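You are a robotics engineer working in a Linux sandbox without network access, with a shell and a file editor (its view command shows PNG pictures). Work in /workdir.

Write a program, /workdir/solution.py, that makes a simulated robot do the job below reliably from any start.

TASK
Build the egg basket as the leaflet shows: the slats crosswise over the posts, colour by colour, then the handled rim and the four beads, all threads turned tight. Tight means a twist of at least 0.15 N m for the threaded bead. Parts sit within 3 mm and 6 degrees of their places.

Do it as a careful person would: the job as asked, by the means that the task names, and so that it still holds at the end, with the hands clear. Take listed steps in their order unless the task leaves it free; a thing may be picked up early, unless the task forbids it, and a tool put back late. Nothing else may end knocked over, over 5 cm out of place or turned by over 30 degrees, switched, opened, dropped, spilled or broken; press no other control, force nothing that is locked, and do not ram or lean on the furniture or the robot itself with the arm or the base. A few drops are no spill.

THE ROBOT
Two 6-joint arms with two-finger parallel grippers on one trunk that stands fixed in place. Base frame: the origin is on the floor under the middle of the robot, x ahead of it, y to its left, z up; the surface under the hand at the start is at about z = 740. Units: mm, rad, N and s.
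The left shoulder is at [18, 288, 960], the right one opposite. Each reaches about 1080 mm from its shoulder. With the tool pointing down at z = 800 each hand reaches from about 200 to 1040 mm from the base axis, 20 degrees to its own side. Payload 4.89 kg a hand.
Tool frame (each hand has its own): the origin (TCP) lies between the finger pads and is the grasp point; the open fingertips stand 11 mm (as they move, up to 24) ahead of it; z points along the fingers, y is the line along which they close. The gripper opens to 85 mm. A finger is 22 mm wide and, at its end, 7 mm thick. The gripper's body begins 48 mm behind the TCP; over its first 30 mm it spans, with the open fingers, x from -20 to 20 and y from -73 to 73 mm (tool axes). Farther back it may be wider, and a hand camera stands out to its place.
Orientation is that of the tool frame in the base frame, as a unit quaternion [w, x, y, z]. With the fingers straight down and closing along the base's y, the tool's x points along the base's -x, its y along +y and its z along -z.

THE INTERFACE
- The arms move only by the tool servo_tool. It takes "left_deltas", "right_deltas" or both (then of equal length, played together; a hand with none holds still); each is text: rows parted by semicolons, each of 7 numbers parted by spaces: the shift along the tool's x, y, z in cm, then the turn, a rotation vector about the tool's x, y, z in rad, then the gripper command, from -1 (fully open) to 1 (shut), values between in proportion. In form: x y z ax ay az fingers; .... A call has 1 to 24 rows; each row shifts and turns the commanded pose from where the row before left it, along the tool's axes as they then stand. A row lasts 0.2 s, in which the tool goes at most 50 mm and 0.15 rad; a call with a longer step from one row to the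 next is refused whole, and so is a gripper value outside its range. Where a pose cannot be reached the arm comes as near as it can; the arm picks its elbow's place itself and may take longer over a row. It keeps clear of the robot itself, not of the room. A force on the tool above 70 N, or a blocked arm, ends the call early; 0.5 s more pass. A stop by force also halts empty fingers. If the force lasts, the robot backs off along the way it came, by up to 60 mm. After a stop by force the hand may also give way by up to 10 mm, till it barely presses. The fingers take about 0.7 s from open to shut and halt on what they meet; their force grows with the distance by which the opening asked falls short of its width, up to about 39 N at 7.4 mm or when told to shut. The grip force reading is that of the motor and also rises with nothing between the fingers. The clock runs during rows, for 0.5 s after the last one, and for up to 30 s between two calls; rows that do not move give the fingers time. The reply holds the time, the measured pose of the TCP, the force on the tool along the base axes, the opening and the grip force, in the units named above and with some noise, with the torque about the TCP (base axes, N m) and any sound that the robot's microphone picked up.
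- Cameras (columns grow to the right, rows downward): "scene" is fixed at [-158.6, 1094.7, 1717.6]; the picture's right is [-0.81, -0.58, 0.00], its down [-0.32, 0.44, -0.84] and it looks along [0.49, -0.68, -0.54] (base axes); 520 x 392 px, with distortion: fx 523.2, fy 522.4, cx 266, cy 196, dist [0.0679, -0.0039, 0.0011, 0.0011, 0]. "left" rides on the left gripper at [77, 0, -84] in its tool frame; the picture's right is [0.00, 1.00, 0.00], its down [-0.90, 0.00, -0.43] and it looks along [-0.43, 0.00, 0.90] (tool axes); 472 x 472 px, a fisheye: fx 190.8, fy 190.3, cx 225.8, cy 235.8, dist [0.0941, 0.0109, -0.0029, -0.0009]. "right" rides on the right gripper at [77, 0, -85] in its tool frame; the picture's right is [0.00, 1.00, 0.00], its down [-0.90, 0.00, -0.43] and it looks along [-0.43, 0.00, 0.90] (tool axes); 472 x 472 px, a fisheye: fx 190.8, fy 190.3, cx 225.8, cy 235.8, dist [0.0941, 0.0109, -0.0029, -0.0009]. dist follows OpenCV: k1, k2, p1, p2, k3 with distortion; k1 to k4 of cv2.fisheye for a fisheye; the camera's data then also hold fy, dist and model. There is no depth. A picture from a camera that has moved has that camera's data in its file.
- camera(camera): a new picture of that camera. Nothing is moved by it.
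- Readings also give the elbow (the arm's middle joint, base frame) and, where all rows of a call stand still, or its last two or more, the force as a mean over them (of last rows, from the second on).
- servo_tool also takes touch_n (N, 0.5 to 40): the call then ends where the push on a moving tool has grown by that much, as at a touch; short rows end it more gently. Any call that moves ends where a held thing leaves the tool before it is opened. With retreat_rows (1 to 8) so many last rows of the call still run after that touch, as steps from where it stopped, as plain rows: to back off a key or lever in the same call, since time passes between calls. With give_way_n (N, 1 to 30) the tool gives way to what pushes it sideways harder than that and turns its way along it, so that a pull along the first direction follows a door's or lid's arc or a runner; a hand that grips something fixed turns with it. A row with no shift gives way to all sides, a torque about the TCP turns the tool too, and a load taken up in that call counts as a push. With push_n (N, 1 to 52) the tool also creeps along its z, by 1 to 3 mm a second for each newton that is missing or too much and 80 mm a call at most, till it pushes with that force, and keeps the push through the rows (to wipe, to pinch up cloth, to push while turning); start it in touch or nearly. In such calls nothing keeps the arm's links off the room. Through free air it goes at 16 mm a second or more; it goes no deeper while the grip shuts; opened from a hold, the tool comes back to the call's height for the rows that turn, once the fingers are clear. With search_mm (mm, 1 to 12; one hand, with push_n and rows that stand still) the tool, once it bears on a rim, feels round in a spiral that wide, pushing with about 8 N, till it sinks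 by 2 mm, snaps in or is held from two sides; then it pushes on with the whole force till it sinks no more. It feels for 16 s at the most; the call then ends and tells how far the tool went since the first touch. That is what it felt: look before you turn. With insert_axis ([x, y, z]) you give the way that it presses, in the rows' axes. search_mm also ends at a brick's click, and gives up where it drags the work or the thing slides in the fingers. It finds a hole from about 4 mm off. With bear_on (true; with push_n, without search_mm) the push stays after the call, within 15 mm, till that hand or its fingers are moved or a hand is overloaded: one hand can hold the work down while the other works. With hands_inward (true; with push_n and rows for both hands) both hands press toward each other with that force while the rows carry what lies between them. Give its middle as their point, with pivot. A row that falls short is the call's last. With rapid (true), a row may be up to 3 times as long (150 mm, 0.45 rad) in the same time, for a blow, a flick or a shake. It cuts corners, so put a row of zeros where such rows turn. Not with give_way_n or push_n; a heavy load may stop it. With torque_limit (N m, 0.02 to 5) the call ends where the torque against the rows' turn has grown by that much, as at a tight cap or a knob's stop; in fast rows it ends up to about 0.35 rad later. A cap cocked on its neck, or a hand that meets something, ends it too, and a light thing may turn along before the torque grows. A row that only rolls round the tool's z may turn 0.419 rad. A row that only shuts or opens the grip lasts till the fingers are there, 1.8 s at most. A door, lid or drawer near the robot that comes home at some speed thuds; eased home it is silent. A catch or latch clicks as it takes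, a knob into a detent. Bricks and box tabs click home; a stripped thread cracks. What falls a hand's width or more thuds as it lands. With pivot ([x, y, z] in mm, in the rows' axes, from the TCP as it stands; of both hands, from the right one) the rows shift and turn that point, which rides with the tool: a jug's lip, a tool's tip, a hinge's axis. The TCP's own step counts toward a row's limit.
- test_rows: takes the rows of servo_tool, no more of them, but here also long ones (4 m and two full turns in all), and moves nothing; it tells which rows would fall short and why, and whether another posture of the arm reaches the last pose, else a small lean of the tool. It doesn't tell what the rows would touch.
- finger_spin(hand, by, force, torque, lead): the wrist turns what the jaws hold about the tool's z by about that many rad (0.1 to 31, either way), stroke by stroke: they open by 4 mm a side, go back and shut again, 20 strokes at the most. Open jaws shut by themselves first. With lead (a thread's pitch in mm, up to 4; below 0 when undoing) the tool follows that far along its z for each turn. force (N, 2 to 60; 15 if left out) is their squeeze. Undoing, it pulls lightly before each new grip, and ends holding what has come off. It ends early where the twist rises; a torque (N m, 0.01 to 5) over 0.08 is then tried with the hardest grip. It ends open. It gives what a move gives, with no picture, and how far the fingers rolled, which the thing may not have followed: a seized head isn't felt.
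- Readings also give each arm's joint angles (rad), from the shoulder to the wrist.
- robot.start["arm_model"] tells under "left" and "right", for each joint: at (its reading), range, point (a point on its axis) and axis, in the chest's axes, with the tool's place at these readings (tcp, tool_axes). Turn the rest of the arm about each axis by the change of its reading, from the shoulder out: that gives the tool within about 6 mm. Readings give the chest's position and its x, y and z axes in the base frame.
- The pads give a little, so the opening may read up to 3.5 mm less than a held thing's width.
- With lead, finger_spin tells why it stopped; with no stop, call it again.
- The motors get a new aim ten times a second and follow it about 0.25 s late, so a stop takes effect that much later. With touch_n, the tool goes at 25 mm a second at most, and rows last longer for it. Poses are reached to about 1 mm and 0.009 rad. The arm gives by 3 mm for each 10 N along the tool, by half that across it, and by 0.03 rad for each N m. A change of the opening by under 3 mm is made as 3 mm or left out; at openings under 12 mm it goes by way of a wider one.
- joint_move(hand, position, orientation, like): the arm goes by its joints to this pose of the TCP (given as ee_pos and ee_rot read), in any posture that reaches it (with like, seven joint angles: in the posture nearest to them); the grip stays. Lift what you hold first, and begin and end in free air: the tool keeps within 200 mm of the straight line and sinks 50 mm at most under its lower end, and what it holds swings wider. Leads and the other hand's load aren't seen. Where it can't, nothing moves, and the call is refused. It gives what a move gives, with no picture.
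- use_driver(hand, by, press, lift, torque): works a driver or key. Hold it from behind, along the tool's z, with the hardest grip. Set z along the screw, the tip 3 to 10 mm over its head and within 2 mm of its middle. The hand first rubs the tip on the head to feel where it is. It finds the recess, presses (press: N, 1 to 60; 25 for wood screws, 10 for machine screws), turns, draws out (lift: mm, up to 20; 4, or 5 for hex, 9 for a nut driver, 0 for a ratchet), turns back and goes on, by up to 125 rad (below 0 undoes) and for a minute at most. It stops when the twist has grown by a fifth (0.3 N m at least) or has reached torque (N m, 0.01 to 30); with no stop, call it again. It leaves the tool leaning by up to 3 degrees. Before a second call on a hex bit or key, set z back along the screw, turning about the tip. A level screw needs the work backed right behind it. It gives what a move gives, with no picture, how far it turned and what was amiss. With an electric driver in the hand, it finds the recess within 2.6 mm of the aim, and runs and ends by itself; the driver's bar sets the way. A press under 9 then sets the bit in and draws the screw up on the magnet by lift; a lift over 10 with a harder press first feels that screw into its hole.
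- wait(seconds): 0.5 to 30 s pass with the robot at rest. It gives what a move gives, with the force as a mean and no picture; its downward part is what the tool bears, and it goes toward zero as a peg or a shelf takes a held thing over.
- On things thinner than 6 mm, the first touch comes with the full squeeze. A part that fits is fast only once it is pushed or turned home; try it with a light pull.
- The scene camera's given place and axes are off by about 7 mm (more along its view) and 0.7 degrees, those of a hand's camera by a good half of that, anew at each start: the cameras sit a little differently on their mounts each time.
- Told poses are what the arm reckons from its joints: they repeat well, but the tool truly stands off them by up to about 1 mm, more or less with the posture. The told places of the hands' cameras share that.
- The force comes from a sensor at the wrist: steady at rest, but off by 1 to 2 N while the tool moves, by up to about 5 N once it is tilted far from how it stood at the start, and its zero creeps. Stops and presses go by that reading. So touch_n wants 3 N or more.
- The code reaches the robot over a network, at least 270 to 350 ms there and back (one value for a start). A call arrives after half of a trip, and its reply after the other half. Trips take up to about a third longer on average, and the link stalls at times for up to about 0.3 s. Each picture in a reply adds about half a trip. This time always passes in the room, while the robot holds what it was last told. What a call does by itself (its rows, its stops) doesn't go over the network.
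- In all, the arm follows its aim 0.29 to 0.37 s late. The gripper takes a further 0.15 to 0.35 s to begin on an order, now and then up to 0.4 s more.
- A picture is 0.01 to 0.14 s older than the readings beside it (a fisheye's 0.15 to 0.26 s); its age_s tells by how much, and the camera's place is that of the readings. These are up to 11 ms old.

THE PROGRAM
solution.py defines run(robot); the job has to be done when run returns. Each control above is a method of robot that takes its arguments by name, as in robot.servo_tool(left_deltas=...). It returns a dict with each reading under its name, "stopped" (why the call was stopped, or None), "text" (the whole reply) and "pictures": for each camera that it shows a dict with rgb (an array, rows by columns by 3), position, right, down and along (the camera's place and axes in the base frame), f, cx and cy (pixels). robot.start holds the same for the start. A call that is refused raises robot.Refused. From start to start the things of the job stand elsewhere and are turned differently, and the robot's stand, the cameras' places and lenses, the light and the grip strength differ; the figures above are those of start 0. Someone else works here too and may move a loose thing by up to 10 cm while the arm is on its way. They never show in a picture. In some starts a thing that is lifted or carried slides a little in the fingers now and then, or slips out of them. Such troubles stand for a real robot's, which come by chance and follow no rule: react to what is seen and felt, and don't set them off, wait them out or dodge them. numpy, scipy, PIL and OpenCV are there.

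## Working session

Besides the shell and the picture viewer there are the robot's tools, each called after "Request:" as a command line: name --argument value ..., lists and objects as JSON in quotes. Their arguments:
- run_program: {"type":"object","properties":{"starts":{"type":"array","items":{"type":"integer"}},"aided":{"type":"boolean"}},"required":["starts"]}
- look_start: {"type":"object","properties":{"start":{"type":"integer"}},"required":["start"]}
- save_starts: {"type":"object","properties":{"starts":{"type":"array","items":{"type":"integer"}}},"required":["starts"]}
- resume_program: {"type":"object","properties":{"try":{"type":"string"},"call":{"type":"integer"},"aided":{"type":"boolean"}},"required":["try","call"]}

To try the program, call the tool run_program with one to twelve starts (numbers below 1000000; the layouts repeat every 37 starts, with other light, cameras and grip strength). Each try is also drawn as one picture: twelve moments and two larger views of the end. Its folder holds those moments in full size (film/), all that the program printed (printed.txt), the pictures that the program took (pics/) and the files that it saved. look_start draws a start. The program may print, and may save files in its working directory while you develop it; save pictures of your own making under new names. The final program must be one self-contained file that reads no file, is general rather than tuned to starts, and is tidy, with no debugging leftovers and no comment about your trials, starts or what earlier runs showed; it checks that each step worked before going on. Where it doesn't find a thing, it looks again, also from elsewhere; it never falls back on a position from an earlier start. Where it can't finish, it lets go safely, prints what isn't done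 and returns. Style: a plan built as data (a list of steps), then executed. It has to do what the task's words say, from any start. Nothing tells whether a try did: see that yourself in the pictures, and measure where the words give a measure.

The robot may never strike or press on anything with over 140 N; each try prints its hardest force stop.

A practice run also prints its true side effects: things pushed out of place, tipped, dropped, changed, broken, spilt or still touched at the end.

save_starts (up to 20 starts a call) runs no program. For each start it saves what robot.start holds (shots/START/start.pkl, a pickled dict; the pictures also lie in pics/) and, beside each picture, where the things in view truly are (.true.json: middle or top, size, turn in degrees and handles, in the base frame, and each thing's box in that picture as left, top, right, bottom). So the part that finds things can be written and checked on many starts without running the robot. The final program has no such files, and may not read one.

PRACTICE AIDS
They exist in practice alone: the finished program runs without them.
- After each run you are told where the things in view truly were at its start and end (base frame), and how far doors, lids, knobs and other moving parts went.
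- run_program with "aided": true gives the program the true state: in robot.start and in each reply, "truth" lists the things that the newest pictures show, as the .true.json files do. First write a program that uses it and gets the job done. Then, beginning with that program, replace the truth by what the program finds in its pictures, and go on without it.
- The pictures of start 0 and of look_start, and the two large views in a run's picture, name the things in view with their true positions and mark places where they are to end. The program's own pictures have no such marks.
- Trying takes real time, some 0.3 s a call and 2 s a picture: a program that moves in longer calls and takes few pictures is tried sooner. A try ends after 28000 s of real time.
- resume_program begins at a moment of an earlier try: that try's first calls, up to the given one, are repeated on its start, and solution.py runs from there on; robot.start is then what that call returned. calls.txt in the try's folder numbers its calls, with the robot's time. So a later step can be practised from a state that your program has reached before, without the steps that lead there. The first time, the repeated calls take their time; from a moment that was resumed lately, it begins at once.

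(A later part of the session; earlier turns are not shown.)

```bash
cd /workdir && cat src/f_job.py
```

```text
# ---------------------------------------------------------------- the job

NOMINAL_TABLE = 740.0
KIT = [(SLAT, "green", 2), (SLAT, "yellow", 2), (SLAT, "pink", 2), (RIM, "white", 1), (BEAD, "blue", 4)]
SURVEY_POSES = [(600, 250, 260, 0.0), (760, 330, 320, 0.45), (720, 50, 320, 0.45)]  # x, y, height, lean
CALIBRATION_POSES = [(-50, 50, 210, 1.0), (0, 0, 125, 1.8), (0, 0, 125, 0.0), (0, 0, 125, -1.8), (50, -50, 210, -1.0)]
WIDE_REACHES = (6.0, 4.0, 2.5, 1.5, 1.2)
NUDGES = [(0, 0), (8, 0), (-8, 0), (0, 8), (0, -8)]
AGREES = defaultdict(lambda: 0.65, {BEAD: 0.5})  # the share of its outline that a view must show of a part
WORK_PLACE = np.array([580.0, 0.0])
IN_HAND = {SLAT: np.array([3, 1, 2, 0.02, 0.05, 0.02]), RIM: np.array([3, 1, 2, 0.02, 0.05, 0.02]),
           BEAD: np.array([2.0, 1, 0, 0, 0, 0])}
SEATED = {SLAT: 5.0, RIM: 3.5, BEAD: 1.5}  # a part that stops higher over its seat has missed
SEARCH = [(0, 0), (0, 0), (-1.2, 0), (1.2, 0), (0, 1.2), (0, -1.2), (-1.3, 1.3), (-1.3, -1.3), (1.3, -1.3), (1.3, 1.3),
          (2.4, 0), (0, 2.4), (-2.4, 0), (0, -2.4)]

THREAD = 6.0           # a bead's thread catches this far above its seat, and sinks 1 mm a turn
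STROKE = 1.245         # the roll that the handle leaves room for
BEAD_OPENING = 34.0
SNUG = 0.16            # N m: ends the quick strokes
TIGHT = 0.15           # N m


def stroke_yaw(seat):
    """The tool's yaw, in the board's frame, at which a stroke on this seat's bead begins."""
    x, y = np.sign(seat[:2, 3])
    return y * np.radians(90 - 20 * x) + PI + STROKE / 2


class Job:
    def __init__(self, robot):
        self.robot = robot
        self.setbacks = (Trouble, robot.Refused, ValueError)  # the last: a picture that no pose can be fitted to
        self.left, self.right = self.hands = [Hand(robot, name) for name in ("left", "right")]
        self.table = Table(NOMINAL_TABLE)
        self.board = None
        self.views = []
        self.surveys = 0
        self.awaited = None
        self.turns = defaultdict(float)
        self.idle_twists = defaultdict(list)  # what each wrist reads with nothing held
        self.tight = set()

    @property
    def parts(self):
        return self.table.parts

    def seated(self):
        return [part for part in self.parts if part.base is not None]

    def loose(self):
        return [part for part in self.parts if part.base is None and part is not self.board]

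    @property
    def vacancy(self):
        """The part that is next to go on the basket, as it will sit there, until it does."""
        wanted = self.awaited
        if wanted and any(part.colour == wanted.colour and apart(part.pose, wanted.pose) < 5 for part in self.seated()):
            return None
        return wanted

    def is_threaded(self, part):
        """Whether a held part is already over the studs, so that lifting it could lift the basket."""
        return (self.vacancy and apart(part.place(), self.vacancy.place()) < 4
                and part.place()[2, 3] < self.table.height + STUD_TOP - 1.5)

    def lacks(self, colour, count):
        return sum(part.colour == colour for part in self.parts) < count

    def load(self, hand):
        return next((part for part in self.parts if part.holder is hand), None)

    # ------------------------------------------------------------ getting about

    def overhead(self, hand, tool):
        """The pose, raised until the arm, the gripper and its load pass over everything.

        A bead would roll far after a fall, so it is kept as low as the things near it allow.
        """
        load = self.load(hand)
        shape, points = load and load.shape, np.vstack([hand.arm_points(tool), carry(tool, gripper_points(0.0))])
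        if load is not None:
            points = np.vstack([points, carry(load.place(tool), shape.points)])
        if shape is BEAD:
            tops = self.table.relief(points)
        else:
            least = self.table.height + (STUD_TOP if shape is RIM else RIM_HEIGHT)
            tops = self.table.obstacles()[:, 2].max(initial=least)
        margin = 26 if shape is SLAT else 14  # a slat may tip in the fingers
        return raised(tool, max(0.0, (tops + margin - points[:, 2]).max()))

    def rise(self, hand):
        need = self.overhead(hand, hand.aim)[2, 3] - hand.aim[2, 3]
        if need > 3:
            clear = raised(hand.aim, 3.0) if self.load(hand) else backed(hand.aim, min(need, 60.0))
            hand.go(clear, self.overhead(hand, clear), pace=20.0)

    def park(self, hand):
        rest = pointing_down(520, 480 * hand.side, self.table.height + 250)
        if hand.mismatch(rest) > 10:
            self.rise(hand)
            hand.go(rest)

    def travel(self, hand, tool, opening=None, alone=True):
        """Brings the hand to a place high over this pose, with the other hand out of the way."""
        if alone:
            self.park(self.right if hand is self.left else self.left)
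        self.rise(hand)
        load = self.load(hand)
        way = hand.path(hand.aim, tool, 25.0) if load and load.shape is BEAD else [tool]
        heights = maximum_filter1d([self.overhead(hand, pose)[2, 3] for pose in way], 5, mode="nearest")
        hand.go(*[raised(pose, height - pose[2, 3]) for pose, height in zip(way, heights)], opening=opening, rest=3)

    # ------------------------------------------------------------ seeing

    def survey(self):
        """Takes pictures of the whole table, from other places each time."""
        shift = np.array([(0, 0), (-70, 60), (30, -50), (-40, -40)][self.surveys % 4])
        yaw = (0.0, 0.4, -0.4)[self.surveys % 3]
        self.surveys += 1
        self.views = []
        for hand in self.hands:
            for x, y, height, lean in SURVEY_POSES:
                tool = pointing_down(x + shift[0], (y + shift[1]) * hand.side, self.table.height + height,
                                     yaw * hand.side, lean)
                self.travel(hand, tool, OPEN)
                self.views.append(hand.look())

    def sketch_parts(self):
        """Places the parts roughly, by their colours alone."""
        survey = Survey(self.views, self.table.height)
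        self.table.parts = [Part(shape, colour, pose) for shape, colour, count in [(BOARD, "wood", 1), *KIT]
                            for pose in survey.candidates([(shape, colour, np.eye(4))], PI * (shape is not BEAD),
                                                          count, 0.5)]
        self.table.foreign = survey.foreign(self.parts)

    def views_round(self, point, distance, count):
        for hand, tool in self.table.viewpoints(self.hands, point, distance, count):
            self.travel(hand, tool, OPEN)
            if hand.mismatch(tool) > 8:
                hand.go(tool, touch_n=5, rest=3)
            yield hand.look()

    def best_fit(self, views, part, poses, least, enough=1.0, reaches=WIDE_REACHES):
        """Fits a resting part to the views, starting from each pose in turn.

        Tells whether the views show it; if not, the part keeps its pose.
        """
        best_share, best_pose = least, part.pose
        for pose in poses:
            part.pose = pose
            fit(views, {part: ON_TABLE}, self.parts, reaches)
            share = agreement(views, part, self.parts)
            if share > best_share:
                best_share, best_pose = share, raised(part.pose, pose[2, 3] - part.pose[2, 3])
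            if share > enough:
                break
        part.pose = best_pose
        return best_share > least

    def track(self, views, part):
        """Measures a part anew near its known place."""
        return self.best_fit(views, part, [frame((x, y, 0)) @ part.pose for x, y in NUDGES], AGREES[part.shape], 0.82)

    def find_parts(self):
        survey = Survey(self.views, self.table.height)
        self.table.parts = self.seated()
        if self.awaited:
            self.find_basket(survey)
        else:
            self.find_board(survey)
        if self.vacancy and agreement(self.views, self.vacancy, self.parts) > 0.7:
            self.parts.append(self.vacancy)
        for shape, colour, count in KIT:
            for pose in survey.candidates([(shape, colour, np.eye(4))], PI * (shape is not BEAD), count + 2):
                part = Part(shape, colour, pose)
                poses = [pose, pose @ flat(0, 0, 0, PI / 2)] if shape is RIM else [pose]
                spot = pose[:2, 3]
                in_the_open = BOARD.gap(self.board.pose, spot) > 0 and self.table.foreign[cell_of(spot)] < 20
                if (in_the_open and self.lacks(colour, count)
                        and self.best_fit(self.views, part, poses, AGREES[shape] + 0.12)):
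                    self.parts.append(part)
        for shape, colour, count in KIT:
            if self.lacks(colour, count) and (stray := self.find_stray(survey, shape, colour)):
                self.parts.append(stray)
        self.table.foreign = survey.foreign(self.parts)

    def find_board(self, survey):
        """Finds the bare board, which may have fallen onto something, and takes its grain as its x axis."""
        board = Part(BOARD, "wood", np.eye(4))
        seen = self.best_fit(self.views, board, survey.candidates([(BOARD, "wood", np.eye(4))], PI / 2, 3, 0.15), 0.5)
        if not seen or agreement(self.views, board, []) < 0.75:
            board = self.find_stray(survey, BOARD, "wood") or (board if seen else None)
        if board is None:
            raise Trouble("the floor board is not to be seen")
        if survey.grain_is_crosswise(board.pose):
            board.pose = board.pose @ flat(0, 0, 0, PI / 2)
        self.board = board
        self.parts.append(board)

    def find_basket(self, survey):
        """Finds the board with what is built on it. Where a fallen part hides it, it keeps its pose for now."""
        self.parts.append(self.board)
        if not self.track(self.views, self.board):
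            pieces = [(BOARD, "wood", np.eye(4))] + [(part.shape, part.colour, part.pose) for part in self.seated()]
            poses = survey.candidates(pieces, PI if self.seated() else PI / 2, 3, 0.15)
            self.best_fit(self.views, self.board, poses + [self.board.pose], 0.5)

    def find_stray(self, survey, shape, colour):
        """Looks from close by for a part that may lie tipped over or on top of something; returns it or None."""
        known = list(self.parts)
        self.parts.append(Part(shape, colour, survey.stray_pose(shape, colour, known, self.table.foreign)))
        views = list(self.views_round(self.parts[-1].middle(), 190.0, 4))
        self.parts.pop()
        if not views:
            return None
        rough = Survey(views, self.table.height).stray_pose(shape, colour, known, self.table.foreign)
        found = [Part(shape, colour, rough @ flat(0, 0, 0, yaw)) for yaw in (0, PI / 2)]
        if shape is SLAT:  # its colour alone does not tell how far it has rolled
            _, pitch, yaw = Rotation.from_matrix(rough[:3, :3]).as_euler("xyz")
            found = [Part(form, colour, form.tipped(found[0].middle(), yaw, pitch, roll))
                     for form, roll in product((SLAT, SLAT_ON_EDGE), (0.0, 0.5, -0.5))]
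        for part in found:
            fit(views, {part: ASTRAY * np.repeat([1, shape is not BEAD], 3)}, known, WIDE_REACHES)
        part = max(found, key=lambda part: agreement(views, part, known))
        if self.vacancy and self.vacancy.colour == colour and part.fills(self.vacancy):
            return self.vacancy
        if not self.table.is_astray(part):
            part.pose = flat(*part.pose[:2, 3], self.table.height, yaw_of(part.pose))
        return part if agreement(views, part, known) > 0.5 else None

    def examine(self, bead):
        """Finds out from close by which way up a bead lies: by its hole, its flat top, or else its outline."""
        views, lead = [], 0.0
        for view in self.views_round(bead.middle(), 45.0, 3):
            views.append(view)
            if not self.track(views, bead):
                raise Trouble(f"the {bead} is not where it was")
            middle, upright = bead.middle(), bead.pose
            hole = hole_direction(view, middle)
            if hole is not None:
                bead.pose = BEAD.tipped(middle, np.arctan2(-hole[1], -hole[0]), PI if hole[2] > 0.7 else PI / 2)
                return
            if top_unevenness(view, bead) < 0.05:
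                return
            lying = [BEAD.tipped(middle + 0.8 * UP, yaw, PI / 2) for yaw in np.arange(12) * PI / 6]
            hiding_hole = [pose for pose in lying
                           if all(pose[:3, 2] @ unit(middle - seen.camera[:3, 3]) < 0.5 for seen in views)]
            lead = agreement(views, bead, self.parts, 0.6)
            self.best_fit(views, bead, hiding_hole, 0.0)
            lead -= agreement(views, bead, self.parts, 0.6)
            bead.pose, other = upright, bead.pose
            if lead > 0.08:
                break
        if lead < 0:
            bead.pose = other

    def confirm(self, hand, part):
        if not self.track([hand.look()], part):
            raise Trouble(f"the {part} is not where it was")

    # ------------------------------------------------------------ taking and leaving

    def take(self, transfer):
        hand, part, grasp = transfer.hand, transfer.part, transfer.grasp
        part.pose = transfer.start
        self.travel(hand, backed(part.pose @ grasp.tool, 60), grasp.opening)
        self.confirm(hand, part)
        hand.go(*[backed(part.pose @ grasp.tool, by) for by in (60, 35)], touch_n=5, rest=3)
        self.confirm(hand, part)
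        hand.go(*[backed(part.pose @ grasp.tool, by) for by in (25, 0)], touch_n=5)
        hand.grip(0)
        if not -4.0 < hand.opening - grasp.width < 3.5:
            raise Trouble(f"the fingers closed to {hand.opening} mm on the {part}")
        part.pose, part.holder = inverse(hand.pose) @ part.pose, hand
        self.rise(hand)

    def let_go(self, hand, part, pose, base=None):
        hand.grip(hand.opening + 15)
        part.pose, part.holder, part.base = pose, None, base
        self.rise(hand)

    def set_down(self, hand, part, goal):
        tool = goal @ inverse(part.pose)
        self.travel(hand, tool)
        for _ in range(2):
            hand.move(raised(tool, -8), touch_n=5, pace=5.0)
            if hand.pose[2, 3] < tool[2, 3] + 4:
                break
        self.check_load(hand, part)
        self.let_go(hand, part, goal)

    def check_load(self, hand, part):
        if hand.opening < 3.0:
            raise Trouble(f"the {part} slipped out of the fingers")

    def handy_places(self, part, hands, home=None):
        """Free places, near the part or near home, where these hands can take it from straight above."""
        reach = np.min([length(GRID - hand.shoulder[:2]) for hand in hands], axis=0)
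        allowed = (reach < 820) & (GRID[..., 0] > 440) & (np.abs(GRID[..., 1]) < 380)
        return self.table.free_places(part, allowed, home or part.place()[:2, 3], [yaw_of(part.place())], 55.0)
< truncated lines 304-386 >
...ce=3.0):
            raise Trouble("the fingers did not meet the table")
        height = hand.pose[2, 3] - fingertip(0.0)
        self.rise(hand)
        for part in self.parts:
            part.pose = raised(part.pose, height - self.table.height)
        self.table.height = height

    def calibrate(self, hand):
        """Finds how the hand's camera really sits, from views all round a slat."""
        slats = [part for part in self.parts if part.shape is SLAT]
        if not slats:
            raise Trouble("no slat is to be seen")
        centre = min(slats, key=lambda slat: length(slat.pose[:2, 3] - (620, 200 * hand.side)))
        heading = hand.heading(centre.pose @ DOWN)
        views = []
        for x, y, height, yaw in CALIBRATION_POSES:
            self.travel(hand, frame((x, y, height)) @ pointing_down(*centre.pose[:3, 3], heading + yaw), OPEN)
            views.append(hand.look())
        near = {part: ON_TABLE for part in self.parts
                if part.shape in (SLAT, BOARD) and apart(part.pose, centre.pose) < 220}
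        far_views = [view for view in self.views if view.hand is hand] + [views[0], views[-1]]
        fit(far_views, near, self.parts, (6.0, 4.0, 2.5), hand)
        fit(views, near, self.parts, (6.0, 4.0, 2.5, 1.5, 1.2, 1.2), hand)
        if agreement(views, centre, self.parts) < 0.65:
            hand.mount_error = np.zeros(6)
            raise Trouble(f"the {hand.name} camera's views do not agree")

    def place_board(self):
        """Sets the board square to the robot, where both hands can work on it."""
        if self.table.is_astray(self.board):
            self.set_right(self.board)
            self.recover()
        board, offset = self.board, GRID - WORK_PLACE
        board.pose = min(alike_poses(BOARD, board.pose), key=lambda pose: abs(yaw_of(pose)))
        if abs(yaw_of(board.pose)) > 0.25 or (np.abs(board.pose[:2, 3] - WORK_PLACE) > (140, 100)).any():
            allowed = (np.abs(offset) < (125, 90)).all(-1)
            if not self.relocate(board, self.table.free_places(board, allowed, WORK_PLACE, [0.0, 0.18, -0.18], 40.0)):
                raise Trouble("neither hand can move the floor board")
            board.pose = min(alike_poses(BOARD, board.pose), key=lambda pose: abs(yaw_of(pose)))

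    def mount(self, shape, colour, seat):
        """Takes a loose part of this kind and puts it over the posts, unless one has dropped there."""
        self.awaited = Part(shape, colour, raised(seat, THREAD * (shape is BEAD)), base=self.board)
        if not self.vacancy:
            return
        if shape is BEAD:
            seats = [seat @ flat(0, 0, 0, stroke_yaw(seat) - share * STROKE) for share in (0, 0.3, 0.6)]
        else:
            seats = alike_poses(shape, seat)
        transfer = self.make_ready(shape, colour, [self.board.pose @ pose for pose in seats])
        seat = inverse(self.board.pose) @ transfer.goal
        self.take(transfer)
        self.put_on(transfer.hand, transfer.part, seat)
        self.check_seated(transfer.hand, transfer.part)

    def make_ready(self, shape, colour, goals):
        """Sets stray parts right and brings a part of this kind within reach; returns the way to take it to a goal."""
        for _ in range(8):
            strays = list(filter(self.table.is_astray, self.loose()))
            if strays:
                self.set_right(max(strays, key=lambda part: part.middle()[2]))
                continue
            loose = [part for part in self.loose() if part.colour == colour]
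            if not loose:
                raise Trouble(f"no {colour} {shape.name} is to be seen")
            transfers = [self.table.best_transfer(self.hands, part, goals, MOUNT) for part in loose]
            transfer = min(filter(None, transfers), key=lambda transfer: transfer.cost, default=None)
            if transfer is None:
                loose.sort(key=lambda part: apart(part.pose, self.board.pose))
                if not (any(self.relocate(part, self.handy_places(part, self.hands)) for part in loose)
                        or any(map(self.drag_out, loose))):
                    break
                continue
            if shape is BEAD:
                self.examine(transfer.part)
            if not self.table.is_astray(transfer.part):
                return transfer
        raise Trouble(f"neither hand can take a {colour} {shape.name}")

    def sight(self, hand, part, with_board=True):
        """Measures the held part and the basket in one picture."""
        view, held = hand.look(), part.pose
        fit([view], {part: IN_HAND[part.shape]}, self.parts)
        share, slide = agreement([view], part, self.parts), abs(part.pose[0, 3] - held[0, 3])
        if (share < 0.45 or slide > 1.0) if part.shape is BEAD else share < 0.7:
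            part.pose = held
            raise Trouble(f"the {part} has slid in the fingers")
        if not with_board:
            return
        if part.shape is BEAD:  # the fingers leave little in view but the basket's side, whose edges all look alike
            seen = self.best_fit([view], self.board, [self.board.pose], 0.55, reaches=WIDE_REACHES[2:])
        else:
            seen = self.track([view], self.board)
        if not seen:
            raise Trouble("the basket is not where it was")

    def put_on(self, hand, part, seat):
        studs = STUD_TOP - seat[2, 3]
        home = THREAD if part.shape is BEAD else 0.0

        def tool(height, shift=(0, 0)):
            return frame((*shift, height)) @ self.board.pose @ seat @ inverse(part.pose)

        def height_now():
            return part.place()[2, 3] - (self.board.pose @ seat)[2, 3]

        # Straight over the basket the rim would hide it, and a bead could fall in.
        aside = (0, {SLAT: 0, RIM: 150 * hand.side, BEAD: np.copysign(35, seat[1, 3])}[part.shape])
        hover = studs + (12 if part.shape is BEAD else 26)
        self.travel(hand, tool(0, aside))
        hand.go(tool(hover, aside), touch_n=5, rest=3)
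        self.sight(hand, part)
        if part.shape is RIM:
            hand.go(tool(hover), pace=25.0)
        hand.go(tool(hover), tool(studs + 6), touch_n=5 if part.shape is not RIM else 8, rest=3)
        self.sight(hand, part, part.shape is SLAT)
        height = studs + 4
        for shift in SEARCH:
            hand.go(tool(height, shift), pace=4.0)
            hand.move(tool(home - 2.5, shift), touch_n=5, pace=2.0 if part.shape is BEAD else 4.0)
            self.check_load(hand, part)
            if height_now() < home + SEATED[part.shape]:
                break
            if shift == SEARCH[-1]:
                raise Trouble(f"the {part} does not go over the posts")
            height = height_now() + 2.0
            hand.go(raised(hand.aim, 2.0), pace=4.0, rest=3)
            if height > studs:
                self.sight(hand, part, part.shape is SLAT)
        if part.shape is BEAD:
            hand.go(tool(home - 1.5, shift), rolled(tool(home - 1.5, shift), 0.4))
        self.let_go(hand, part, raised(seat, home), self.board)

    def check_seated(self, hand, part):
        for shift in ((0, 0, 0), (-60, 60 * hand.side, 20)):
            hand.go(frame(shift) @ hand.aim)
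            view = hand.look()
            self.track([view], self.board)
            if agreement([view], part, self.parts) > 0.45:
                return
        self.parts.remove(part)
        raise Trouble(f"the {part} is not on its seat")

    def screw_down(self, seats):
        """Turns two opposite beads tight, one with each hand, so that each hand steadies the basket for the other."""
        beads, starts = {}, {}
        for hand, seat in zip(self.hands, seats):
            beads[hand] = min(self.seated(), key=lambda part: length(part.pose[:3, 3] - seat[:3, 3]))
            grasp = raised(seat, 1.0) @ flat(0, 0, 0, stroke_yaw(seat)) @ GRASPS[BEAD][0].tool
            self.travel(hand, self.board.pose @ grasp, BEAD_OPENING + 6, alone=hand is self.left)
            hand.go(raised(self.board.pose @ grasp, 45), touch_n=5, rest=3)
            self.confirm(hand, self.board)
            starts[hand] = self.board.pose @ grasp
            self.idle_twists[hand].append(hand.torque[2])
            hand.go(raised(starts[hand], 30), starts[hand], touch_n=5)
        for hand in self.hands:
            self.regrip(hand, starts[hand])
        while loose := [hand for hand in self.hands if beads[hand] not in self.tight]:
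            snug = self.spin(loose, beads, starts)
            for hand in loose if snug else ():
                self.regrip(hand, starts[hand])
            for hand in snug:
                if self.tighten(hand, starts[hand]):
                    self.tight.add(beads[hand])
                    beads[hand].pose[2, 3] = BEAD_SEAT
        play({hand: [(hand.aim, BEAD_OPENING + 4)] for hand in self.hands})
        for hand in self.hands:
            self.rise(hand)

    def regrip(self, hand, start):
        if hand.mismatch(start) > 3:
            hand.grip(BEAD_OPENING)
            hand.go(start)
        hand.grip(0)
        if not 22.0 < hand.opening < 28.0:
            raise Trouble(f"the {hand.name} hand does not hold its bead")

    def quick_strokes(self, starts, limit):
        """Three strokes by each of these hands; returns the message of a stop at the twist's limit, if any."""
        thirds = [(third, 0.0) for third in range(4)] + [(3 - third, BEAD_OPENING) for third in range(4)]
        stop = play({hand: 3 * [(rolled(start, STROKE * third / 3), opening) for third, opening in thirds]
                     for hand, start in starts.items()}, torque_limit=limit) or ""
        if stop and "torque" not in stop:
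            raise Trouble(f"the strokes were stopped: {stop}")
        return stop

    def spin(self, hands, beads, starts):
        """Runs these hands' beads down some way; returns the hands whose bead may be snug."""
        stop = self.quick_strokes({hand: starts[hand] for hand in hands}, SNUG)
        for hand in hands:
            bead = beads[hand]
            if not stop:
                self.idle_twists[hand].append(hand.torque[2])
            self.turns[bead] += (1.5 if stop else 3) * STROKE / (2 * PI)
            bead.pose[2, 3] = BEAD_SEAT + max(0.0, THREAD - self.turns[bead])
            if self.turns[bead] > THREAD + 4:
                self.turns[bead] = 0.0
                raise Trouble("a bead turns without getting tight")
        return [hand for hand in hands if hand.name in stop or self.turns[beads[hand]] > THREAD + 1]

    def tighten(self, hand, start):
        """Turns the bead on in small steps and reads the twist at rest after each; tells whether it is tight.

        A low reading says little, since the fingers may slip. The high ones must together pass the mark by a
        surplus. A weak grip only just gets there: it is helped by quick strokes, and less is asked of it.
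        """
        zero, twists = np.median(self.idle_twists[hand][-10:]), []
        for surplus, helpings in ((0.08, 0), (0.08, 0), (0.04, 2), (0.02, 1), (0.005, 1)):
            for _ in range(helpings):
                self.quick_strokes({hand: start}, 2 * TIGHT)
                self.regrip(hand, start)
            for step in range(1, 11):
                hand.go(*[rolled(start, STROKE * (step - rest) / 10) for rest in (0.5, 0)])
                twists.append(hand.torque[2] - zero)
                if sum(max(0.0, twist - TIGHT) for twist in twists) > surplus:
                    return True
                if step == 5 and max(twists) < 0.06:
                    break
            self.regrip(hand, start)
            if max(twists) < 0.06:
                break
        return False

    def check_basket(self):
        """Looks at the finished basket from both sides."""
        views = []
        for hand, x in product(self.hands, (60, -20)):
            tool = self.board.pose @ pointing_down(x, 60 * hand.side, 0, -hand.side * 1.0)
            self.travel(hand, tool, OPEN)
            views.append(hand.look())
        if not self.track(views, self.board):
            raise Trouble("the basket is not where it was")
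        for bead in self.tight:
            fit(views, {bead: np.array([0, 0, 4.0, 0, 0, 0])}, self.parts)
            if agreement(views, bead, self.parts) < 0.45 or bead.pose[2, 3] > BEAD_SEAT + 3.0:
                raise Trouble("a bead is not down on the rim")

    # ------------------------------------------------------------ running the plan

    def carry_out(self, step, tries=12):
        for attempt in range(tries):
            self.table.variety = 0.5 * max(0, attempt - 2)
            try:
                if attempt:
                    self.recover()
                step.action(*step.arguments)
                return True
            except self.setbacks as trouble:
                print(f"{step.name}: {trouble}")
        return False

    def withdraw(self):
        for action in (self.free_hands, lambda: self.park(self.left), lambda: self.park(self.right)):
            try:
                action()
            except self.setbacks as trouble:
                print(f"clearing the hands: {trouble}")


@dataclass
class Step:
    name: str
    action: object
    arguments: tuple = ()


def make_plan(job):
    plan = [Step("look over the table", job.look_round), Step("feel the table's height", job.feel_table)]
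    plan += [Step(f"check the {hand.name} camera", job.calibrate, (hand,)) for hand in job.hands]
    plan += [Step("find the parts", job.find_parts), Step("set the floor board in place", job.place_board)]
    for layer, colour in enumerate(("green", "yellow", "pink")):
        for which, side in (("first", 1), ("second", -1)):
            seat = flat(0, 0, BOARD_TOP + layer * SLAT_HEIGHT, layer % 2 * PI / 2) @ flat(0, side * POST, 0)
            plan.append(Step(f"lay the {which} {colour} slat", job.mount, (SLAT, colour, seat)))
    plan.append(Step("put on the handled rim", job.mount, (RIM, "white", flat(0, 0, BOARD_TOP + 3 * SLAT_HEIGHT))))
    corners = {"near left": (-POST, POST), "far right": (POST, -POST),
               "far left": (POST, POST), "near right": (-POST, -POST)}
    seats = {name: flat(x, y, BEAD_SEAT) for name, (x, y) in corners.items()}
    plan += [Step(f"start the {name} bead", job.mount, (BEAD, "blue", seat)) for name, seat in seats.items()]
    plan += [Step(f"tighten the {left} and {right} beads", job.screw_down, ((seats[left], seats[right]),))
             for left, right in (("near left", "far right"), ("far left", "near right"))]
    return plan + [Step("check the finished basket", job.check_basket)]


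def run(robot):
    job = Job(robot)
    plan = make_plan(job)
    for index, step in enumerate(plan):
        if not job.carry_out(step):
            print("Not done: " + "; ".join(rest.name for rest in plan[index:]))
            break
    else:
        print("The basket is built and all four beads are tight.")
    job.withdraw()
```

```bash
cd /workdir && sed -n 300,390p src/f_job.py
```

```text
        """Free places, near the part or near home, where these hands can take it from straight above."""
        reach = np.min([length(GRID - hand.shoulder[:2]) for hand in hands], axis=0)
        allowed = (reach < 820) & (GRID[..., 0] > 440) & (np.abs(GRID[..., 1]) < 380)
        return self.table.free_places(part, allowed, home or part.place()[:2, 3], [yaw_of(part.place())], 55.0)

    def relocate(self, part, places, turns=UPRIGHT):
        """Moves a part to one of the places; tells whether a hand could."""
        for place in places[:30:3]:
            transfer = self.table.best_transfer(self.hands, part, resting_poses(part.shape, place, turns), MOVE)
            if transfer is not None:
                self.take(transfer)
                self.set_down(transfer.hand, part, transfer.goal)
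                if part.shape is SLAT_ON_EDGE:
                    part.shape, part.pose = SLAT, place
                self.confirm(transfer.hand, part)
                return True
        return False

    def drag_out(self, part):
        """Slides a slat that the fingers cannot get round into the open; tells whether a hand could."""
        transfer = self.table.best_transfer(self.hands, part, alike_poses(part.shape, part.pose), DRAG)
        if transfer is None:
            return False
        hand, tool, shift = transfer.hand, transfer.start @ transfer.grasp.tool, frame(self.table.way_out(part))
        self.travel(hand, tool, 0.0)
        hand.go(raised(tool, 5), touch_n=5)
        hand.move(raised(tool, -8), touch_n=4, pace=2.0)
        hand.move(shift @ hand.aim, push_n=6, pace=4.0)
        self.rise(hand)
        hand.grip(OPEN)
        part.pose = shift @ part.pose
        self.confirm(hand, part)
        return True

    def set_right(self, part):
        """Lays a stray part flat on the table, or turns it part of the way there."""
        places = self.handy_places(part, self.hands, (580.0, np.copysign(280.0, part.pose[1, 3])))
        if any(self.relocate(part, places, turns) for turns in RIGHTING[part.shape]) or self.drag_out(part):
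            return
        if part.shape is BEAD:
            part.pose = BEAD.tipped(part.middle())
            if self.relocate(part, places):
                return
        raise Trouble(f"neither hand can get at the stray {part}")

    def recover(self):
        """Empties and clears both hands, then takes stock of the table anew."""
        self.free_hands()
        self.survey()
        if self.board is None:
            self.sketch_parts()
        else:
            self.find_parts()

    def unload(self, hand, part):
        """Sets a held part down on a free place, or else leaves it on whatever lies under it."""
        hand.grip(0)
        if hand.opening > 3.0 and not self.is_threaded(part):
            try:
                return self.set_down(hand, part, self.handy_places(part, [hand])[0])
            except Trouble:
                hand.move(raised(hand.aim, self.table.height - part.place()[2, 3]), touch_n=5)
        part.pose, part.holder = flat(*part.place()[:2, 3], self.table.height, yaw_of(part.place())), None

    def free_hands(self):
        for hand in self.hands:
            if self.load(hand):
                self.unload(hand, self.load(hand))
            if hand.asked < hand.opening + 1:
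                hand.grip(hand.opening + 10)
        for hand in self.hands:
            self.rise(hand)
            hand.go(raised(hand.aim, max(0.0, self.table.height + 210 - hand.aim[2, 3])), pace=20.0)

    # ------------------------------------------------------------ the steps

    def look_round(self):
        self.survey()
        self.sketch_parts()

    def feel_table(self):
        hand = self.left
        spot = self.handy_places(Part(BEAD, "", flat(*WORK_PLACE, 0)), [hand])[0]
        tool = pointing_down(*spot[:2, 3], self.table.height + fingertip(0.0))
        self.travel(hand, tool, 0.0)
        hand.go(raised(tool, 40), touch_n=5)
        if not hand.move(raised(tool, -40), touch_n=4, pace=3.0):
            raise Trouble("the fingers did not meet the table")
        height = hand.pose[2, 3] - fingertip(0.0)
        self.rise(hand)
        for part in self.parts:
```

```bash
cd /workdir && cat src/d_hand.py src/e_grasps.py
```

```text
# ---------------------------------------------------------------- the arms

OPEN = 85.0
LINK_UNDERSIDE = np.array([(0, 0, -60), (40, 0, -45), (-40, 0, -45), (0, 40, -45), (0, -40, -45)])


def reading_pose(reply, name):
    w, x, y, z = reply[name + "_ee_rot"]
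    return frame(reply[name + "_ee_pos"], Rotation.from_quat((x, y, z, w)).as_rotvec())


class Hand:
    """One arm with its gripper and camera. `aim` follows the pose that the rows have commanded."""

    def __init__(self, robot, name):
        self.robot, self.name = robot, name
        self.side = 1 if name == "left" else -1
        self.note(robot.start)
        self.aim = self.pose
        self.asked = self.opening
        self.mount = inverse(self.pose) @ camera_pose(robot.start["pictures"][name])
        self.mount_error = np.zeros(6)
        model = robot.start["arm_model"][name]
        joints, normal = np.array(model["point"]), np.array(model["axis"][1])
        self.shoulder = joints[0] + robot.start["chest position"]
        self.plane_offset = (joints[5] - joints[0]) @ normal
        self.upper_arm, self.forearm = length(np.cross(joints[[3, 4]] - joints[[1, 3]], normal))
        tool_z = np.array(model["tool_axes"][2])
        self.hand_length = (model["tcp"] - joints[5]) @ tool_z
        self.wrist_length = length(np.cross(model["tcp"] - joints[5], tool_z))

    def note(self, reply):
        self.pose = reading_pose(reply, self.name)
        self.opening = reply[self.name + "_grip_width"]
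        self.force = np.array(reply[self.name + "_wrist_force"], float)
        self.torque = np.array(reply[self.name + "_torque"], float)

    def heading(self, tool):
        """The direction of the arm's plane when the tool is at this pose."""
        x, y, _ = carry(tool, (0, 0, -self.hand_length)) - self.shoulder
        return np.arctan2(y, x) - np.arcsin(np.clip(self.plane_offset / np.hypot(x, y), -1, 1))

    def roll(self, tool):
        """How far the last joint stands from the middle of its range at this pose."""
        return wrap(yaw_of(tool) - self.heading(tool))

    def wrist(self, tool):
        """The wrist's three joints at this pose, from the forearm out."""
        heading = self.heading(tool)
        normal = np.array([-np.sin(heading), np.cos(heading), 0])
        last = carry(tool, (0, 0, -self.hand_length))
        middle = last - self.wrist_length * unit(np.cross(tool[:3, 2], normal))
        return middle - (middle - self.shoulder) @ normal * normal, middle, last

    def spare_reach(self, tool):
        return self.upper_arm + self.forearm - length(self.wrist(tool)[0] - self.shoulder)

    def arm_points(self, tool):
        """Points just under the forearm and the wrist at this pose."""
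        wrist = self.wrist(tool)
        span, way = length(wrist[0] - self.shoulder), unit(wrist[0] - self.shoulder)
        bend = np.arccos(np.clip((span ** 2 + self.upper_arm ** 2 - self.forearm ** 2)
                                 / (2 * span * self.upper_arm), -1, 1))
        elbow = self.shoulder + self.upper_arm * (np.cos(bend) * way + np.sin(bend) * unit(UP - way[2] * way))
        middles = np.vstack([along(start, end, 25.0)[0] for start, end in zip((elbow, *wrist), wrist)])
        return (middles[:, None] + LINK_UNDERSIDE).reshape(-1, 3)

    def within_reach(self, tool):
        """The pose, drawn toward the shoulder if the arm is too short for it."""
        inward = unit((self.shoulder - tool[:3, 3]) * (1, 1, 0))
        return frame(1.1 * max(0.0, 8.0 - self.spare_reach(tool)) * inward) @ tool

    def path(self, start, end, pace):
        """Poses from start to end, a row apart, that turn the last joint within its range."""
        swing = self.heading(end) + self.roll(end) - self.heading(start) - self.roll(start)
        rest = turn_of(inverse(start) @ flat(0, 0, 0, -swing) @ end)
        way = end[:3, 3] - start[:3, 3]
        count = max(1, int(np.ceil(max(length(way) / pace, (abs(swing) + length(rest)) / 0.145))))
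        poses = []
        for share in np.arange(1, count + 1) / count:
            pose = flat(0, 0, 0, share * swing) @ start @ frame(turn=share * rest)
            pose[:3, 3] = start[:3, 3] + share * way
            poses.append(self.within_reach(pose))
        return poses

    def rows(self, steps):
        rows, before = [], self.aim
        for after, opening in steps:
            step = inverse(before) @ after
            numbers = [*step[:3, 3] / 10, *turn_of(step), 1 - 2 * min(opening, OPEN) / OPEN]
            rows.append(" ".join(f"{number:.5f}" for number in numbers))
            before = after
        return ";".join(rows)

    def mismatch(self, pose):
        step = inverse(pose) @ self.pose
        return length(step[:3, 3]) + 60 * length(turn_of(step))

    def trust_reading(self):
        """Draws the aim to within the arm's usual error of where the tool really stands."""
        shift = self.pose[:3, 3] - self.aim[:3, 3]
        turn = turn_of(self.pose @ inverse(self.aim))
        aim = frame(turn=turn - np.clip(turn, -0.006, 0.006)) @ self.aim
        aim[:3, 3] = self.aim[:3, 3] + shift - np.clip(shift, -0.6, 0.6)
        self.aim = aim

    def move(self, *targets, opening=None, pace=40.0, rest=2, **options):
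        """Moves through the targets; returns why it stopped short, or None."""
        poses = []
        for start, end in zip((self.aim, *targets), targets):
            poses += self.path(start, end, pace)
        poses += poses[-1:] * rest
        opening = self.asked if opening is None else opening
        stop = play({self: [(pose, opening) for pose in poses]}, **options)
        if not stop and self.mismatch(poses[-1]) > 8:
            return "the pose was not reached"
        return stop

    def go(self, *targets, **options):
        """A move that must get through. The force reading jumps at times, so a touch has to be felt twice."""
        stop = self.move(*targets, **options)
        if stop and "as much as was asked" in stop:
            stop = self.move(targets[-1], **options)
        if stop:
            raise Trouble(f"the {self.name} arm did not get through: {stop}")

    def grip(self, opening):
        play({self: [(self.aim, opening)]})

    def look(self):
        return View(self.robot.camera(camera=self.name)["pictures"][self.name], self)


def play(moves, **options):
    """Plays each hand's steps (a pose and an opening a row) together; returns why they stopped, or None."""
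    lead = next(iter(moves))
    for first in range(0, len(moves[lead]), 24):
        chunks = {hand: steps[first:first + 24] for hand, steps in moves.items()}
        reply = lead.robot.servo_tool(**{hand.name + "_deltas": hand.rows(chunk) for hand, chunk in chunks.items()},
                                      **options)
        for hand, chunk in chunks.items():
            hand.note(reply)
            passed = [hand.aim] + [pose for pose, _ in chunk]
            hand.aim = min(passed, key=hand.mismatch) if reply["stopped"] else passed[-1]
            hand.asked = chunk[-1][1]
        if reply["stopped"]:
            break
    for hand in moves:
        hand.trust_reading()
    return reply["stopped"]


# ---------------------------------------------------------------- choosing grasps and places

MOUNT, MOVE, DRAG = "mount", "move", "drag"


@dataclass
class Grasp:
    tool: np.ndarray    # in the part's frame
    width: float
    cost: float
    uses: tuple = (MOVE,)

    @property
    def opening(self):
        return 0.0 if DRAG in self.uses else self.width + 18.0


def grasp_at(point, yaw, lean, width, deepest, cost=0.0, mounts=True):
    """Fingers round this point, their tips up to `deepest` past it but clear of the table."""
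    depth = min(deepest, (point[2] - 2.0 - 11 * abs(np.sin(lean))) / np.cos(lean))
    tool = pointing_down(*point, yaw, lean) @ frame((0, 0, depth - fingertip(width)))
    return Grasp(tool, width, cost + 3 * abs(lean), (MOVE, MOUNT) if mounts and lean == 0 else (MOVE,))


def turning_grasp(lean):
    """Taken at one of TURNING_LEANS and set down at the other, a bead makes a quarter turn."""
    return Grasp(pointing_down(*BEAD.middle, 0, lean) @ frame((0, 0, 3.0 - fingertip(26))), 26, 3.0)


def drags(height):
    """The shut fingertips, just over a slat's top."""
    return [Grasp(pointing_down(x, 0, height + 3 + fingertip(0.0), yaw), 0.0, abs(x) / 10, (DRAG,))
            for x in (0, 25, -25) for yaw in (0, PI / 2)]


TURNING_LEANS = (0.6, -0.95)
LEANS = (0.0, 0.2, 0.4, 0.6)
GRASPS = {
    SLAT: [grasp_at((x, 0, 6), 0, lean, 18, 3.7, abs(x) / 20) for x in (0, 22, -22) for lean in LEANS[:3]]
    + [grasp_at((x, 0, 6), 0, lean, 18, 0.0, 3.0, False) for x in (0, 22, -22, 50, -50) for lean in LEANS[::2]]
    + drags(SLAT_HEIGHT),
    SLAT_ON_EDGE: [grasp_at((x, 0, 9), 0, lean, 12, -2.5, abs(x) / 20)
                   for x in (0, 22, -22, 50, -50) for lean in LEANS[:3]] + drags(SLAT_WIDTH),
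    BEAD: [grasp_at((0, 0, 12), 0, lean, 26, 5.0) for lean in LEANS]
    + [grasp_at((-5, 0, 12), 0, lean, 26, 2.0, 2.5, False) for lean in LEANS]
    + [turning_grasp(lean + over) for lean in TURNING_LEANS for over in (0, PI)],
    RIM: [grasp_at((0, 0, 96), 0, lean, 16, 12.0) for lean in LEANS[:3]]
    + [grasp_at((POST, y, 4), yaw, lean, 22, 2.5, 1.0, False)
       for y, yaw in ((-19, PI / 2), (19, -PI / 2)) for lean in LEANS[1:]],
    BOARD: [grasp_at((POST, y, 40), np.arctan2(y, POST) + side + skew, lean, 8, 22.0, 2 * abs(skew))
            for y in (POST, -POST) for side in (PI / 2, -PI / 2) for skew in (0, 0.45, -0.45) for lean in LEANS[:2]],
}


UPRIGHT = [(0, 0)]
RIGHTING = defaultdict(lambda: [UPRIGHT], {  # pitches and rolls at which to set a stray part down, the best first
    SLAT_ON_EDGE: [[(0, 0.85), (0, -0.85)]], BEAD: [UPRIGHT, [(PI / 2, 0), (-PI / 2, 0)]]})


def alike_poses(shape, pose):
    """The poses that put a part in the same place."""
    count = 12 if shape is BEAD else 2
    return [pose @ flat(0, 0, 0, 2 * PI * k / count) for k in range(count)]


def resting_poses(shape, place, turns):
    """The poses in which a part, turned over in one of these ways, touches the table at this place."""
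    tipped = [shape.tipped((0, 0, 0), 0.0, *turn) for turn in turns]
    touching = [raised(pose, -carry(pose, shape.points)[:, 2].min()) for pose in tipped]
    return [spot @ pose for spot, pose in product(alike_poses(shape, place), touching)]


@cache
def gripper_blocks(opening):
    return finger_blocks(opening) + [CAMERA_BLOCK, WRIST_BLOCK]


@cache
def gripper_points(opening):
    return np.vstack([block.points(30.0) for block in gripper_blocks(opening)])


def clearance(tool, opening, points):
    points = carry(inverse(tool), points)
    near = points[(np.abs(points - (20, 0, -145)) < (100, 100, 190)).all(1)]
    return min([15.0] + [block.distance(near).min() for block in gripper_blocks(opening) if len(near)])


def strain(hand, tool):
    """How awkward a pose is for the arm; infinite if it cannot take it."""
    spare, roll = hand.spare_reach(tool), abs(hand.roll(tool))
    if spare < 10 or roll > 2.4 or hand.side * tool[1, 3] < -200 or tool[2, 2] > -0.5:
        return np.inf
    return 0.2 * roll ** 2 + 3 * abs(tool[2, 1]) + max(0.0, 1 - spare / 60) - hand.side * tool[1, 3] / 500


@dataclass
class Transfer:
    """A way to take a part from one pose to another."""
    hand: Hand
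    part: Part
    grasp: Grasp
    start: np.ndarray
    goal: np.ndarray
    cost: float


class Table:
    """The table with what is known to be on it."""

    def __init__(self, height):
        self.height = height
        self.parts = []
        self.foreign = None
        self.variety = 0.0  # how far a choice may differ from the best, so that a failed one is not just repeated
        self.random = np.random.default_rng(0)

    def obstacles(self, without=None):
        return np.vstack([np.empty((0, 3))] + [part.points() for part in self.parts
                                               if part.holder is None and part is not without])

    def relief(self, points):
        """The height of the tallest thing near each of these points."""
        tops, things = np.full(GRID.shape[:2], self.height + BEAD_HEIGHT), self.obstacles()
        np.maximum.at(tops, cell_of(things), things[:, 2])
        return cv2.dilate(tops, disc(50))[cell_of(points)]

    def fouls_arm(self, hand, tool):
        """Whether the forearm or the wrist would come down on something at this pose."""
        points = hand.arm_points(tool)
        return points[:, 2].min() < self.height + BEAD_SEAT + RIM_HEIGHT and (points[:, 2] < self.relief(points)).any()

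    def is_astray(self, part):
        return part.shape is SLAT_ON_EDGE or lean_of(part.pose) > 0.07 or part.pose[2, 3] > self.height + 3.0

    def backdrop(self):
        """The face of what stands behind the parts, taken to lean back as the leaflet does."""
        cells, depth = GRID[::2, ::2], self.foreign[::2, ::2]
        face = (depth > 0) & (depth < 100) & (cells[..., 0] > 600)
        return np.column_stack([cells[face], self.height + 2.7 * depth[face]])

    def viewpoints(self, hands, point, distance, count):
        """Hands and tool poses that show the point from this far, from directions well apart."""
        things, options, chosen = np.vstack([self.obstacles(), self.backdrop()]), [], []
        for hand, yaw, lean in product(hands, np.arange(12) * PI / 6, (0.1, 0.4)):
            tool = backed(pointing_down(*point, yaw, lean), distance)
            cost = strain(hand, tool) + 2 * abs(lean - distance / 500)
            if (np.isfinite(cost) and not self.fouls_arm(hand, tool)
                    and all(clearance(raised(tool, by), OPEN, things) > 10 for by in (0, 40, 80))):
                options.append((cost, hand, tool))

        def cost_beside_chosen(option):
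            return option[0] + sum(3 * max(0.0, 0.4 + option[2][:2, 0] @ tool[:2, 0]) + (hand is not option[1])
                                   for hand, tool in chosen)

        while options and len(chosen) < count:
            chosen.append(min(options, key=cost_beside_chosen)[1:])
        return chosen

    def crowding(self, hand, tool, grasp, obstacles, backdrop):
        """How tight it is round the open gripper; infinite if it or the arm would touch."""
        if carry(tool, gripper_points(grasp.width))[:, 2].min() < self.height + 1.0:
            return np.inf
        room = min(clearance(backed(tool, by), grasp.opening, obstacles) for by in (0, 30, 60))
        if room < 2.5 or any(self.fouls_arm(hand, backed(tool, by)) for by in (0, 60)):
            return np.inf
        return max(0.0, 8 - room) / 2 + max(0.0, 12 - clearance(tool, grasp.opening, backdrop)) / 4

    def best_transfer(self, hands, part, goals, use):
        """The least awkward way to bring the part to one of the goals, or None."""
        others, backdrop = self.obstacles(part), self.backdrop()

        def best_of(hand, grasp, poses, crowded):
            best = (np.inf, None)
            for cost, pose in sorted(((strain(hand, pose @ grasp.tool), pose) for pose in poses), key=lambda c: c[0]):
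                if cost < best[0] and crowded:
                    obstacles = np.vstack([others, carry(pose, part.shape.points)])
                    cost += self.crowding(hand, pose @ grasp.tool, grasp, obstacles, backdrop)
                best = min(best, (cost, pose), key=lambda c: c[0])
            return best

        transfers = []
        for hand, grasp in product(hands, GRASPS[part.shape]):
            if use in grasp.uses:
                taking, start = best_of(hand, grasp, alike_poses(part.shape, part.pose), True)
                if np.isfinite(taking):
                    leaving, goal = best_of(hand, grasp, goals, use != MOUNT)
                    if np.isfinite(leaving):
                        cost = grasp.cost + taking + leaving + self.variety * self.random.random()
                        transfers.append(Transfer(hand, part, grasp, start, goal, cost))
        return min(transfers, key=lambda transfer: transfer.cost, default=None)

    def way_out(self, part, distance=45.0):
        """The level shift along which the part gains most room."""
        others = self.obstacles(part)
        others = others[others[:, 2] > part.pose[2, 3] + 2, :2]

        def room(shift):
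            poses = [frame(share * shift) @ part.pose for share in (0.2, 0.4, 0.7, 1.0)]
            return sum(min(part.shape.gap(pose, others).min(), -self.foreign[cell_of(pose[:2, 3])] - 20)
                       for pose in poses)

        headings = yaw_of(part.pose) + np.arange(12) * PI / 6
        return max((distance * np.array([np.cos(heading), np.sin(heading), 0]) for heading in headings), key=room)

    def free_places(self, part, allowed, home, yaws, room):
        """Free poses for the part among the allowed cells, those with room and near home first."""
        allowed = allowed & (self.foreign < -part.shape.half.max() - 30)
        spots = GRID[::5, ::5][allowed[::5, ::5]]
        others = np.unique(np.round(self.obstacles(part)[:, :2] / 6) * 6, axis=0)
        places = []
        for spot, yaw in product(spots, yaws):
            pose = flat(*spot, self.height, yaw)
            gap = part.shape.gap(pose, others).min(initial=room)
            if gap > 10:
                places.append((8 * (room - gap) + length(spot - home) + 150 * abs(yaw - yaws[0]), pose))
        if not places:
            raise Trouble(f"there is no free place for the {part}")
        return [pose for _, pose in sorted(places, key=lambda place: place[0])]
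```

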